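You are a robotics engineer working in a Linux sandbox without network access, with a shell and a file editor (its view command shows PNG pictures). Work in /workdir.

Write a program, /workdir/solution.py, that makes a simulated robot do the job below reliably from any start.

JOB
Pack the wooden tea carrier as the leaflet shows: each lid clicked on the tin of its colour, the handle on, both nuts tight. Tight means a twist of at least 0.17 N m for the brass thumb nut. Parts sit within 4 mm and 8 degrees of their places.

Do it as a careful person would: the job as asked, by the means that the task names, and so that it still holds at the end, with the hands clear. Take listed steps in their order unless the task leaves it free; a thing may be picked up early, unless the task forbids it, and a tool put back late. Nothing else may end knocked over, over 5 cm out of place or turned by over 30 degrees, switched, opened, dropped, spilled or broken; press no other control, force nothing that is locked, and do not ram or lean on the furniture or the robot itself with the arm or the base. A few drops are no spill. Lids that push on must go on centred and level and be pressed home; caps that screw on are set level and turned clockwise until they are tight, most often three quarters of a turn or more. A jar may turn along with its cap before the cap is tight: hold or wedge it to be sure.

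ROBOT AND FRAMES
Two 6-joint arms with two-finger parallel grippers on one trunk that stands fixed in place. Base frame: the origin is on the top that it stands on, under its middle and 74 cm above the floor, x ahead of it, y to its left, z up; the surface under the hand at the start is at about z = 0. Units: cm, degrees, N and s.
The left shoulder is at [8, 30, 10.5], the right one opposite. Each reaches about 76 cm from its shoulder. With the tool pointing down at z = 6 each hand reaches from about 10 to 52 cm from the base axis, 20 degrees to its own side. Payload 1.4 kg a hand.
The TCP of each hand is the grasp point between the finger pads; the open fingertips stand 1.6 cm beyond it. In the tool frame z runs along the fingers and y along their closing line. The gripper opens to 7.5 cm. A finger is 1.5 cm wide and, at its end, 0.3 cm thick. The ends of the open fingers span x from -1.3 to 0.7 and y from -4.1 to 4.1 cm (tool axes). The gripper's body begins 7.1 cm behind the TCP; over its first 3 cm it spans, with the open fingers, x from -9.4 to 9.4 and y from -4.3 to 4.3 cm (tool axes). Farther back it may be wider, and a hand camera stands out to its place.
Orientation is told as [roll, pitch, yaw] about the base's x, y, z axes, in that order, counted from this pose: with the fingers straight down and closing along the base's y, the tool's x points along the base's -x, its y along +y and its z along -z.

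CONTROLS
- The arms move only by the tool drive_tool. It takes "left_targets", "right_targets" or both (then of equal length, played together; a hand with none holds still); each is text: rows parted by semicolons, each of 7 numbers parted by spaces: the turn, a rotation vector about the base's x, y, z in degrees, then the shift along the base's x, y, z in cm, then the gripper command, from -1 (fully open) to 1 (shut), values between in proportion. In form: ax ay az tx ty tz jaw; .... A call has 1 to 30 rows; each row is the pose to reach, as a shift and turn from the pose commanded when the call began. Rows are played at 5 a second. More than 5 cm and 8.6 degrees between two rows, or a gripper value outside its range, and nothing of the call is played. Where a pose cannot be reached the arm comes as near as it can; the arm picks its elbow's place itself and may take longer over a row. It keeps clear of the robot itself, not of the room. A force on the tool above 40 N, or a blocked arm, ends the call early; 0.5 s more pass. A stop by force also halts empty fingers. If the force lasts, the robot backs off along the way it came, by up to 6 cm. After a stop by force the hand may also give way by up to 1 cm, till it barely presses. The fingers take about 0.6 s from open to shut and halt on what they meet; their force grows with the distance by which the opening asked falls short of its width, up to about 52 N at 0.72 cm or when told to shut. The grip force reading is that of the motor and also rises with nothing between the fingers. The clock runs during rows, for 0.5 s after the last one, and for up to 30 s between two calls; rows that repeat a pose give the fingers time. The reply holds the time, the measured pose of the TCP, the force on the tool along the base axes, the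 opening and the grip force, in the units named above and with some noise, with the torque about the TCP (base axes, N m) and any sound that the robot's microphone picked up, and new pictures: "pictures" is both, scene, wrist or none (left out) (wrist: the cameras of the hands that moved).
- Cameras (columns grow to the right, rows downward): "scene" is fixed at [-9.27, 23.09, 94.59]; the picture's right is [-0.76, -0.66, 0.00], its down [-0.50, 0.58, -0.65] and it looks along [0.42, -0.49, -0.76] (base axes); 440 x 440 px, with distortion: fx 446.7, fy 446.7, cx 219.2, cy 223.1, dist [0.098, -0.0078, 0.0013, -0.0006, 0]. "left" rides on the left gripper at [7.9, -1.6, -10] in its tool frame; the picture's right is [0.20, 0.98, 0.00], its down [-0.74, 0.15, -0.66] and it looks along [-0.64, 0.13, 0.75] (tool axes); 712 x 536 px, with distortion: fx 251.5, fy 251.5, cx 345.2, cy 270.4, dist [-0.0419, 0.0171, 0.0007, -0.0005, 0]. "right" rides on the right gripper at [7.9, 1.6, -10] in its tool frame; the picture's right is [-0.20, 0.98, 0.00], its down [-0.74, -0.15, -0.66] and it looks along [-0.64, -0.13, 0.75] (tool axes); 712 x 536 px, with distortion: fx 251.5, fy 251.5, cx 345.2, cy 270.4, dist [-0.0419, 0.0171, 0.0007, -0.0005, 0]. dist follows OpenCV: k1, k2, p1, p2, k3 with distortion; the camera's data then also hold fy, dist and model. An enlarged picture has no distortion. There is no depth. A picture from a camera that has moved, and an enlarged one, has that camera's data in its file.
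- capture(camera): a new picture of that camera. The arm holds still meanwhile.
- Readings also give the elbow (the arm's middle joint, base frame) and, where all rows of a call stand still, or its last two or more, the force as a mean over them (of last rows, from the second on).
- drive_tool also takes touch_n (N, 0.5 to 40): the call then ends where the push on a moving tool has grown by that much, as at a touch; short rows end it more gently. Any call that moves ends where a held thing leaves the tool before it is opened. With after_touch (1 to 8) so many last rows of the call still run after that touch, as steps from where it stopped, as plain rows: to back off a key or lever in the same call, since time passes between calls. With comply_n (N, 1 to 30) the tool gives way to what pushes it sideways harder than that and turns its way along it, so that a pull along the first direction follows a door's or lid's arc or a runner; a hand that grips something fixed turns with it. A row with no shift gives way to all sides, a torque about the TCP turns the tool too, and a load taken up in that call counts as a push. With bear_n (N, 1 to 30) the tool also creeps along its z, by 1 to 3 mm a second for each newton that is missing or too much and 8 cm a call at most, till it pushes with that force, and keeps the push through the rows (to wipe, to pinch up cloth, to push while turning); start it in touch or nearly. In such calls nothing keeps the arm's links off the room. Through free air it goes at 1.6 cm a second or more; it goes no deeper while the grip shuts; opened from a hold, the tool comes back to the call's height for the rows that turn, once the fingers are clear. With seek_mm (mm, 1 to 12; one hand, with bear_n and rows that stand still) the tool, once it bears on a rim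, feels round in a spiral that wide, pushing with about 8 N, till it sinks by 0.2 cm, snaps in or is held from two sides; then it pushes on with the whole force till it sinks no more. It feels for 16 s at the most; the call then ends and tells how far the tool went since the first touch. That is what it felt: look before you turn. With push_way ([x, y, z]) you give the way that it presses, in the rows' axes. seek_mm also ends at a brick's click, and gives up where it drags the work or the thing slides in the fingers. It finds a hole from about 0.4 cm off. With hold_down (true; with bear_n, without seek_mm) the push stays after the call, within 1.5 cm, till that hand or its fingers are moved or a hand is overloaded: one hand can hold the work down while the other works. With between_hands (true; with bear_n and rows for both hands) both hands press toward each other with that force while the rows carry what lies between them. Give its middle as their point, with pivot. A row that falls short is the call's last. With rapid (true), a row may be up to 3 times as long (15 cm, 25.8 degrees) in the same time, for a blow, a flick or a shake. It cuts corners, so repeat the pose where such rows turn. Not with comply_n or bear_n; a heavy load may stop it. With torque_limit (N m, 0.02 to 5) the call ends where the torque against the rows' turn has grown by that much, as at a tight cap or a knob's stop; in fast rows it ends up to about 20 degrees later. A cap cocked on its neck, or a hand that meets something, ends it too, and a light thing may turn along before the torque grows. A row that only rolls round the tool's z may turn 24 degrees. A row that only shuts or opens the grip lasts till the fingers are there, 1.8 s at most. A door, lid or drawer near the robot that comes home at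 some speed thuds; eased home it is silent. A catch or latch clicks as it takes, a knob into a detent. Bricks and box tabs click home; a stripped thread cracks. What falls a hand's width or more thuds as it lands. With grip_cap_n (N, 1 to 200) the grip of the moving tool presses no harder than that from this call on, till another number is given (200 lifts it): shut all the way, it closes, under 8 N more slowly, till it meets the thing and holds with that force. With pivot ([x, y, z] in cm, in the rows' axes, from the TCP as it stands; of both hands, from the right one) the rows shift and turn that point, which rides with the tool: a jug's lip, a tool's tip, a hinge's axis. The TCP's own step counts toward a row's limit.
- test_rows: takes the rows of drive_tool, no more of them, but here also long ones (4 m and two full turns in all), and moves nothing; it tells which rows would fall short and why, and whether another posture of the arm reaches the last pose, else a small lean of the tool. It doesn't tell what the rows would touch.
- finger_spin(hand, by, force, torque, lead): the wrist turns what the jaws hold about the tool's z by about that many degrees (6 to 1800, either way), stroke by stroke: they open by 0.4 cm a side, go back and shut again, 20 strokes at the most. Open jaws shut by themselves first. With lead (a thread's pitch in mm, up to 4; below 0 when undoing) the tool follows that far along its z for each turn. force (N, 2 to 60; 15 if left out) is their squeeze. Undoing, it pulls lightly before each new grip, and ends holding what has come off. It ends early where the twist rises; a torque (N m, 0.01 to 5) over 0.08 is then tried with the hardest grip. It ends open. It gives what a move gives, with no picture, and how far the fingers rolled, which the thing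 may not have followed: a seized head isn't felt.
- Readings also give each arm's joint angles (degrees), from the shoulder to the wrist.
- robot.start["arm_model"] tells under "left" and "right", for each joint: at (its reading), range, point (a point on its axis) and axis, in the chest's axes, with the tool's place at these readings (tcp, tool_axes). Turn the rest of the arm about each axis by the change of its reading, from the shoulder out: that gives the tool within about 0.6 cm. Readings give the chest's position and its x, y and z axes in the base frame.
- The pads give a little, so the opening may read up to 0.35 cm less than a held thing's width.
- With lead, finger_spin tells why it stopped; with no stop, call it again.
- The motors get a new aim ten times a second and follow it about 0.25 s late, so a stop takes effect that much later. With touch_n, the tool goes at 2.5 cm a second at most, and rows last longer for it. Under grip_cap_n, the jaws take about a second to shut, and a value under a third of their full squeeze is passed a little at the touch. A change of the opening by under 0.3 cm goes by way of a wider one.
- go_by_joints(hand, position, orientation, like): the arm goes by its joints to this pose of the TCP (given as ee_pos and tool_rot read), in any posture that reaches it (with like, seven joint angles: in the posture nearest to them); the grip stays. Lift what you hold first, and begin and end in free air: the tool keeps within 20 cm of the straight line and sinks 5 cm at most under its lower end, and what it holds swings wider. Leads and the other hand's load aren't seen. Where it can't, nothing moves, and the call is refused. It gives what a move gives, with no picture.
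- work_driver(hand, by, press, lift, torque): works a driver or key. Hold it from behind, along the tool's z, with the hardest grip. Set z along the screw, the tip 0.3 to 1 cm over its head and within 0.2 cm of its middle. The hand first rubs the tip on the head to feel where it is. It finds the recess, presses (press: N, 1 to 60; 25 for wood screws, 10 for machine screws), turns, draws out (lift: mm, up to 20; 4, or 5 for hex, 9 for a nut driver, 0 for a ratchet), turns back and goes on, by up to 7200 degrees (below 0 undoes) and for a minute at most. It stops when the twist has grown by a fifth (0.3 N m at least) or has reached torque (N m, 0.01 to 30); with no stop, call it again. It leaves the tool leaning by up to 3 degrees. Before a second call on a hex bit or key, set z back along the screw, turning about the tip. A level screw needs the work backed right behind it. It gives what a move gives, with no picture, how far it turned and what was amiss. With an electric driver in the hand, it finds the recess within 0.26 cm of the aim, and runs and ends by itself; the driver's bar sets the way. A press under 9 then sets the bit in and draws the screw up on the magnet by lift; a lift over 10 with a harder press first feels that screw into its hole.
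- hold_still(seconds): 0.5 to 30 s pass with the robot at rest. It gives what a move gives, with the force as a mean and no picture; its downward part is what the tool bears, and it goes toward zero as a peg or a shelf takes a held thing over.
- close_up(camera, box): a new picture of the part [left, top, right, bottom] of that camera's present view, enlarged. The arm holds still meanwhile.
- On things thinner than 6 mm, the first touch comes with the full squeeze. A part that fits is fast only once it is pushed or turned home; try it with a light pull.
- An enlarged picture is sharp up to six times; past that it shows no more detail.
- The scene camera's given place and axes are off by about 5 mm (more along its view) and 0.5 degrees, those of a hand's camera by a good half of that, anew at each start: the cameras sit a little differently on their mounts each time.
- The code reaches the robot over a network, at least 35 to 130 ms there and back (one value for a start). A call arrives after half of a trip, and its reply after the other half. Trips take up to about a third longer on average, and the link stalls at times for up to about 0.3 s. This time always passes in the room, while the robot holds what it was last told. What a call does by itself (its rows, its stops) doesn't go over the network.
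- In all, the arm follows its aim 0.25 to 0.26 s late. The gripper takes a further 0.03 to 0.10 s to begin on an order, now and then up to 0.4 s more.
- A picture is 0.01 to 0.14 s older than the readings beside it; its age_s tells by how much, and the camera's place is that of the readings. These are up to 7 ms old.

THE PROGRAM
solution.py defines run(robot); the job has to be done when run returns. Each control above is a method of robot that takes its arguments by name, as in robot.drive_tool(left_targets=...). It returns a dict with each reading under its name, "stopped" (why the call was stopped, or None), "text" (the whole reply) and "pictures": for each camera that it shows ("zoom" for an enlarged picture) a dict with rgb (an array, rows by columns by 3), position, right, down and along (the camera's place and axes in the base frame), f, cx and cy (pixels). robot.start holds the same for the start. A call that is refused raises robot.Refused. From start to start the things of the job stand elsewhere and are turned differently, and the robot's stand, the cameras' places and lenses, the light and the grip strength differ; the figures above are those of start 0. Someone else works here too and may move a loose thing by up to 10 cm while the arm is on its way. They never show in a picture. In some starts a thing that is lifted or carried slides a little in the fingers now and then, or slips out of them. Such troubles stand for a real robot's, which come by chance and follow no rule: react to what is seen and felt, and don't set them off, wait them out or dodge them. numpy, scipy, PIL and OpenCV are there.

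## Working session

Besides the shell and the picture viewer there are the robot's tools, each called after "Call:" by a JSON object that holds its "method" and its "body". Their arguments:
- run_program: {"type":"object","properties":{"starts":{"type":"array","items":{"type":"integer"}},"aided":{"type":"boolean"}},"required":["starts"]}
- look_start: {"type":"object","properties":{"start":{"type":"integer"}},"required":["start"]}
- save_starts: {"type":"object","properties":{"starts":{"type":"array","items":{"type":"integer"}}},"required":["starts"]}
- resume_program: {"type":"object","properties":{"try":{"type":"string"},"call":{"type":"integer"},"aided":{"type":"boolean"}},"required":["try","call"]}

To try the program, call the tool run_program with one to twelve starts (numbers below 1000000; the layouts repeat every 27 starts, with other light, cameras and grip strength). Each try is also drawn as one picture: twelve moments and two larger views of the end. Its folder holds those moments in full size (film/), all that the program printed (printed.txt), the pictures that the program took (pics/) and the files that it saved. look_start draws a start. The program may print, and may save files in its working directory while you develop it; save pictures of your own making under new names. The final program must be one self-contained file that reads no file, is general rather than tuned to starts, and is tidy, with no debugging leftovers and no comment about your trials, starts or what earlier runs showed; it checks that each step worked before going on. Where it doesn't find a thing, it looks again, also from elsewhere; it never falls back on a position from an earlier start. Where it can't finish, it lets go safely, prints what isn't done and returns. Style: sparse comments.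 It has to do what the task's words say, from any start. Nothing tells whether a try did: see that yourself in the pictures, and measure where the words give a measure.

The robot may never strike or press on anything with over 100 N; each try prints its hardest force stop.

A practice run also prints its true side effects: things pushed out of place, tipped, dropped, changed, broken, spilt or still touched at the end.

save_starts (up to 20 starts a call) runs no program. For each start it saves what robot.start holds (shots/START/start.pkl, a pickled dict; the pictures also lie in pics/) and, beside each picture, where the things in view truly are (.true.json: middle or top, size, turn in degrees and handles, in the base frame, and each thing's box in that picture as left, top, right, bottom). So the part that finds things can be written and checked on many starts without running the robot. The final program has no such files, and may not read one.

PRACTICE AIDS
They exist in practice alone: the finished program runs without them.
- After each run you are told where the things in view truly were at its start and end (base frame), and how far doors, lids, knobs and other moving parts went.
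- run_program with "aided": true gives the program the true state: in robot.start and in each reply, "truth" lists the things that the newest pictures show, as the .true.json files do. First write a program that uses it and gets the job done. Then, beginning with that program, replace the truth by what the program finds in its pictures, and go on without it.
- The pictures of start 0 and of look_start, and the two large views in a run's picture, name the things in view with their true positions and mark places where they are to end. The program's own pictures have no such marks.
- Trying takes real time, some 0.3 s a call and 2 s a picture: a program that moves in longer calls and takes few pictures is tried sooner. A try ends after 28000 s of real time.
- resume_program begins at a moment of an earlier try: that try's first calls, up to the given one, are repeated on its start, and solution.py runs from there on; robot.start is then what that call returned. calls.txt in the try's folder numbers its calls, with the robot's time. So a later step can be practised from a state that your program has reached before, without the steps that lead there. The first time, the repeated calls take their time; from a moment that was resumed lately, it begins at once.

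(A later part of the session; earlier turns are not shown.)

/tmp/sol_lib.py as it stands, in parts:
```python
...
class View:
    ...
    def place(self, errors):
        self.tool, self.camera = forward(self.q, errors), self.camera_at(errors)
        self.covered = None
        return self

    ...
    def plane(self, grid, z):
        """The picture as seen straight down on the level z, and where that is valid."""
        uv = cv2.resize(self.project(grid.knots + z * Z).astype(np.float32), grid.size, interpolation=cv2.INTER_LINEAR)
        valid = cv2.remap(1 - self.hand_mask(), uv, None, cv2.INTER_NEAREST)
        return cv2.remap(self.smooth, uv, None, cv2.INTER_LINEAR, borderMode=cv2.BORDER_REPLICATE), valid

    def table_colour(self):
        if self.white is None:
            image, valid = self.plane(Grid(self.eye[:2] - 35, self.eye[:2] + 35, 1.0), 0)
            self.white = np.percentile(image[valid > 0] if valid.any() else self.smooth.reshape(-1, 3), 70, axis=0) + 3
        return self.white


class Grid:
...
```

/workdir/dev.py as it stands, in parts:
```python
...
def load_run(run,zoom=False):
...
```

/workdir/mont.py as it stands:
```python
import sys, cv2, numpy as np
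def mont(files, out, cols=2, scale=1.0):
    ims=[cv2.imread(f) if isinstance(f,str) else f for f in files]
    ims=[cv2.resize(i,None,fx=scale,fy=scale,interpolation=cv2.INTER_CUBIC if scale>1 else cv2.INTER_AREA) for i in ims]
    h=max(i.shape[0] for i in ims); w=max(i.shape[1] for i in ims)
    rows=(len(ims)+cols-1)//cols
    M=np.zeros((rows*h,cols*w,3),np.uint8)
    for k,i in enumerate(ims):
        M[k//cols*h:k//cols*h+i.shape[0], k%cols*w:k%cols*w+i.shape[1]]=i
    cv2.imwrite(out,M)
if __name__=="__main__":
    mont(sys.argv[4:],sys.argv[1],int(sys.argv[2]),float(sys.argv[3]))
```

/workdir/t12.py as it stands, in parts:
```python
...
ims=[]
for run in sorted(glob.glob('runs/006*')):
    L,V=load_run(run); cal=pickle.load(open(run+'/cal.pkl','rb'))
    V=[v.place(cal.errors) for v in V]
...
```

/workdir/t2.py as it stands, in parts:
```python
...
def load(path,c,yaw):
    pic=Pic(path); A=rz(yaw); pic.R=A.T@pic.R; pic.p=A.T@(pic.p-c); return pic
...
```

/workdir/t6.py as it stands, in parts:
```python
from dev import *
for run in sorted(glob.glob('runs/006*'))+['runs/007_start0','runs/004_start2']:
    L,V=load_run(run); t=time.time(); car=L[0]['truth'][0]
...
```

View /workdir/v/a.png

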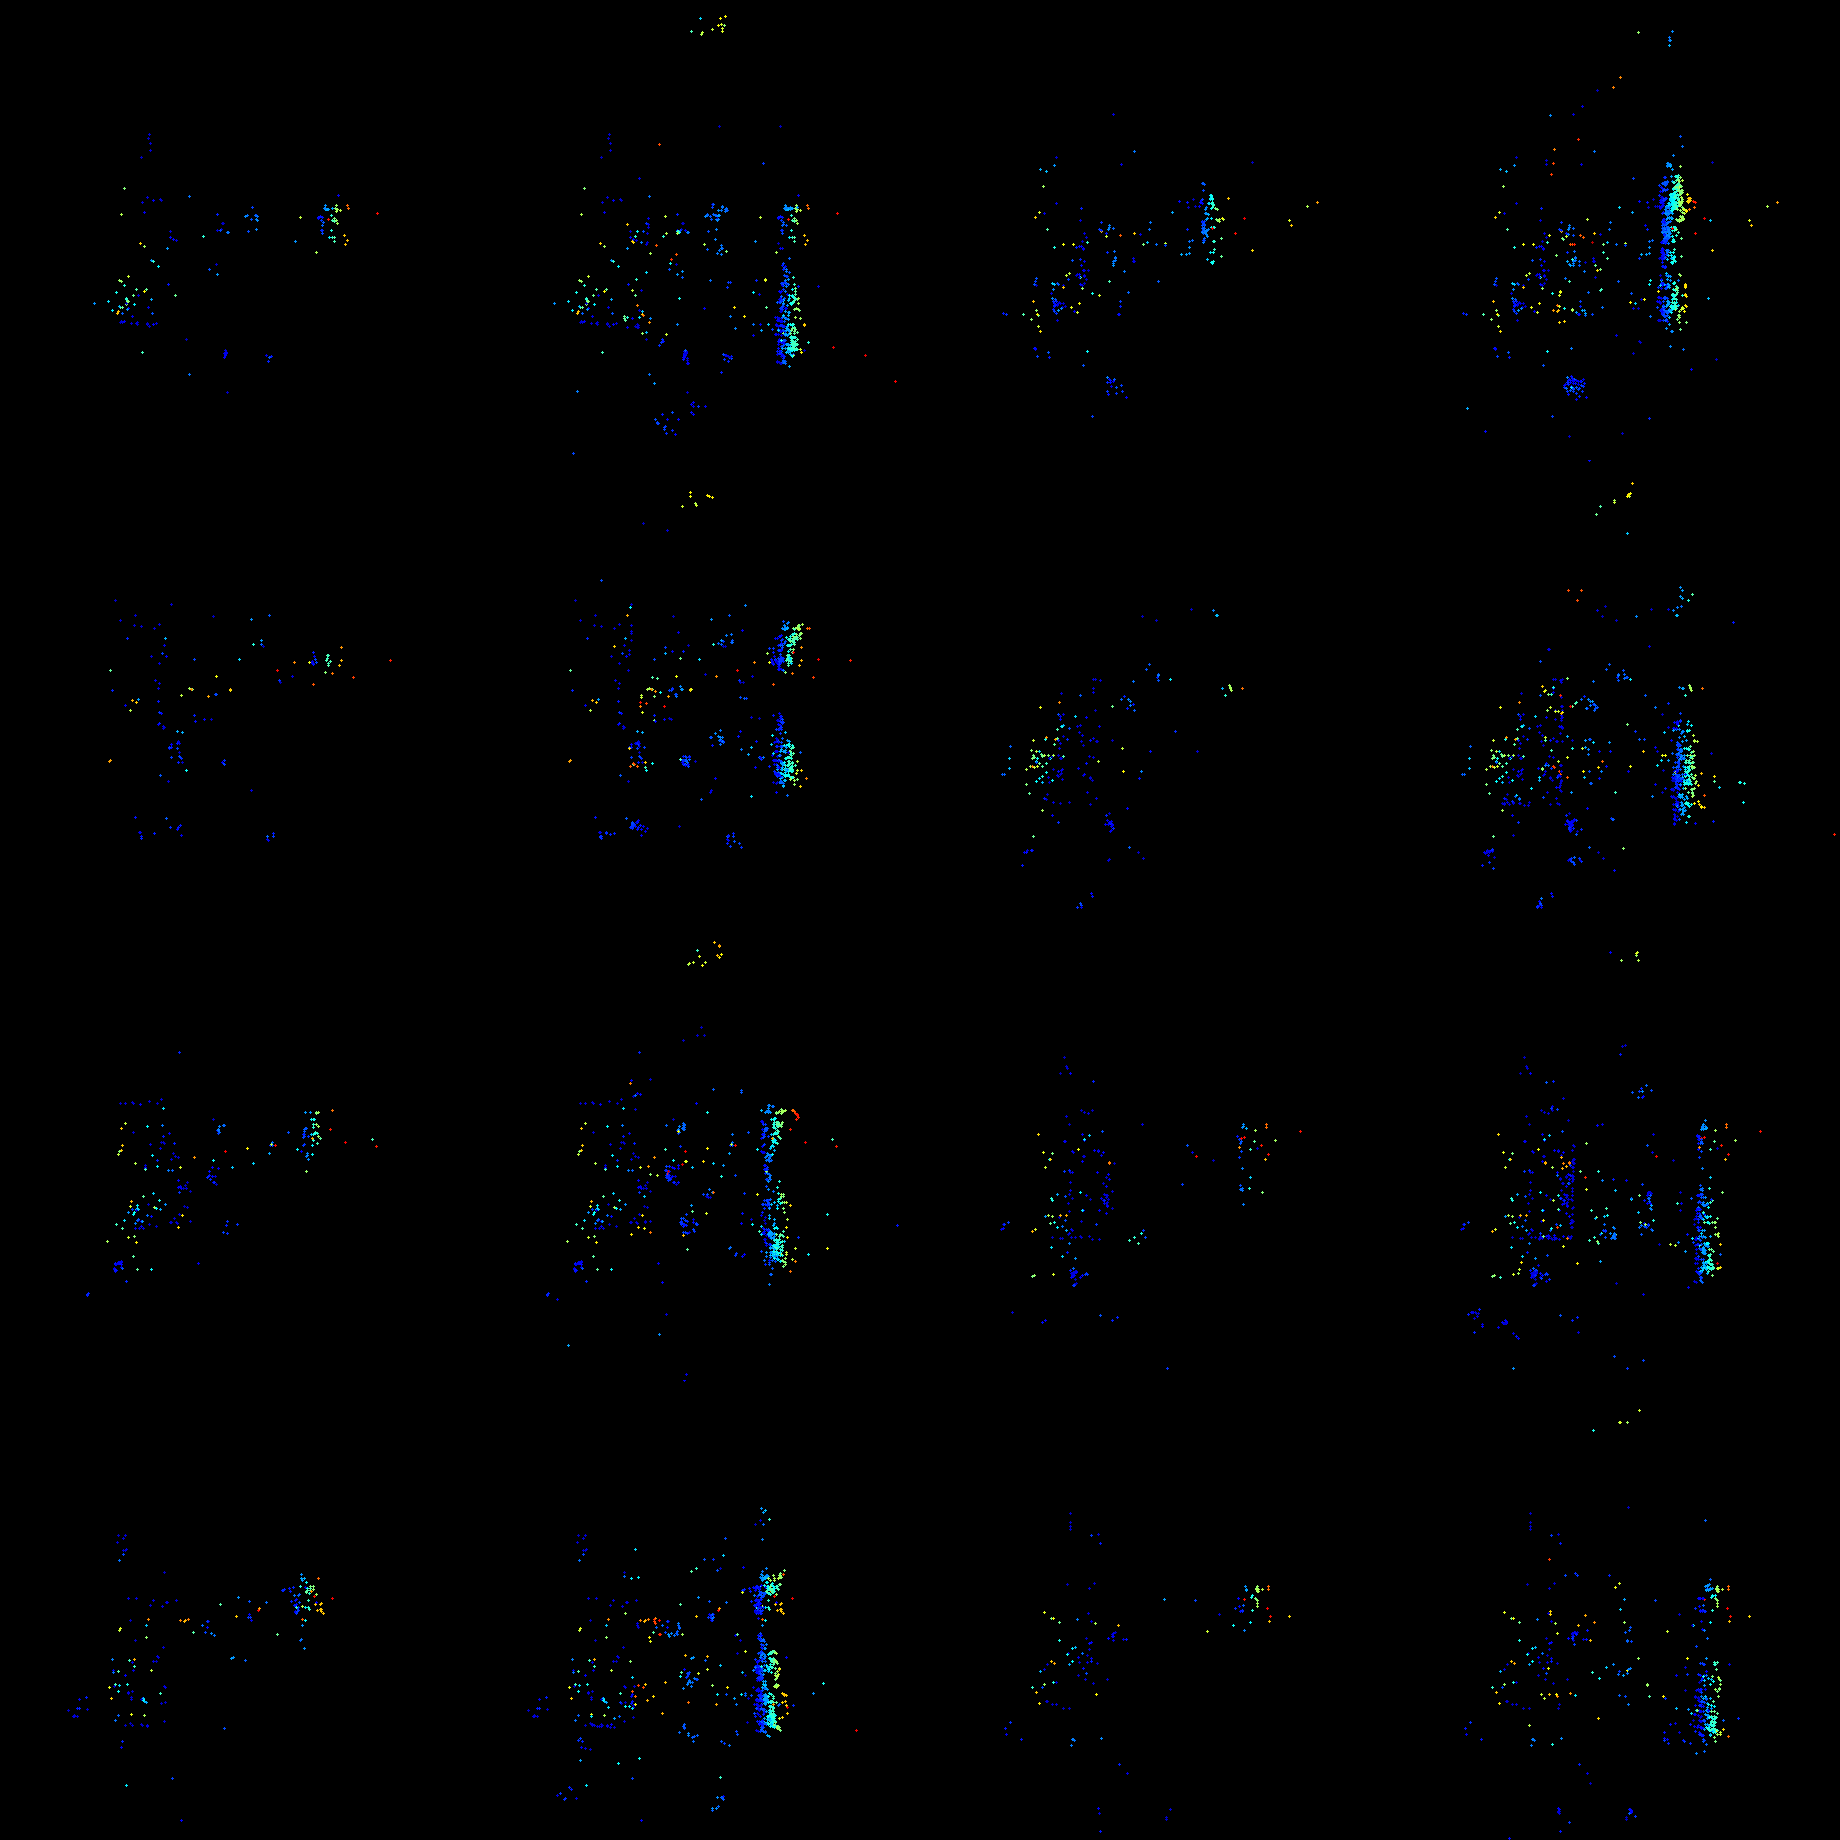

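```bash
cd /workdir && cat > t13.py <<'E'
from dev import *
ims=[]
for run in sorted(glob.glob('runs/006*'))+['runs/004_start2']:
    L,V=load_run(run); cal=pickle.load(open(run+'/cal.pkl','rb'))
    V=[v.place(cal.errors) for v in V[1:]]
    g=Grid([-25,-100],np.array([85,30]),.25); S=[]
    for v in V:
        im,ok=v.plane(g,0); S.append(np.where(ok[...,None]>0,im/v.table_colour()*190,np.nan))
    import warnings; warnings.simplefilter('ignore')
    m=np.nan_to_num(np.nanmedian(np.array(S),0)).clip(0,255).astype(np.uint8)[::-1,:,::-1].copy()
    for y in range(-100,30,10): cv2.putText(m,str(y),(0,int((30-y)*4)+3),0,.35,(0,0,255)); cv2.line(m,(25,int((30-y)*4)),(440,int((30-y)*4)),(0,0,200),1) if y in(-70,-80,-90) else 0
    for x in range(-20,85,10): cv2.putText(m,str(x),(int((x+25)*4),12),0,.35,(0,0,255))
    cv2.putText(m,run[9:],(150,30),0,.6,(255,0,0),2)
    ims.append(m)
mont(ims,'v/a.png',5,.88)
E
python3 t13.py; python3 - <<'E'
import json,glob,numpy as np
for s in range(27):
    A={}
    for f in glob.glob(f'/workdir/shots/{s}/pics/*.true.json'):
        t=json.load(open(f)); t=t if isinstance(t,list) else t['things']
        for x in t: A[(x['name'],*x['centre'])]=x
    P=np.array([x['centre'] for x in A.values() if 'gift' not in x['name'] and any(k in x['name'] for k in('tin','lid','glass','infuser','bar','nut'))])
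    print(s,P[:,:2].min(0),P[:,:2].max(0),set(x['name'] for x in A.values() if not any(k in x['name'] for k in('tin','lid','glass','infuser','bar','nut','tea car'))))
E
```

```text
0 [  4.6 -62.8] [58.7  3. ] set()
1 [  5.3 -69.9] [58.1 -4.3] set()
2 [  9.9 -70. ] [ 58.3 -11. ] set()
3 [ 17.4 -67.9] [58.8 -4. ] set()
4 [ -0.9 -82.2] [ 53.  -11.3] set()
5 [  9.2 -74. ] [58.3 -4.4] set()
6 [ 14.7 -63.6] [64.1 -4.9] set()
7 [  9.2 -68.8] [56.4 -3.7] set()
8 [  9.8 -61.5] [55.  -0.4] set()
9 [ 11.1 -71.8] [58.7 -8.3] set()
10 [ 19.9 -62.4] [58.6  2.2] set()
11 [ 16.4 -71.6] [58.5 -8.7] set()
12 [  5.5 -61.4] [48.9 -0.5] set()
13 [ 14.5 -69.3] [58.6 -4.5] set()
14 [ 11.6 -59.7] [57.4  6.2] set()
15 [  6.4 -75.6] [ 54.1 -13.2] set()
16 [ 16.  -63.4] [58.6 -5.7] set()
17 [ 23.3 -72. ] [57.5 -4.6] set()
18 [ 11.2 -66.9] [61.8 -7.7] set()
19 [ 15.3 -71.9] [57.4 -8.9] set()
20 [ 16.3 -61.6] [55. -5.] set()
21 [  2.2 -64.2] [54.9 -2.1] set()
22 [  7.4 -68.4] [54.  -4.6] set()
23 [  9.6 -68.2] [57.4 -4.2] set()
24 [  6.5 -75.8] [51.1 -9.5] set()
25 [  5.3 -74.4] [52.5 -9. ] set()
26 [  1.7 -74.8] [ 55.7 -13.3] set()
```

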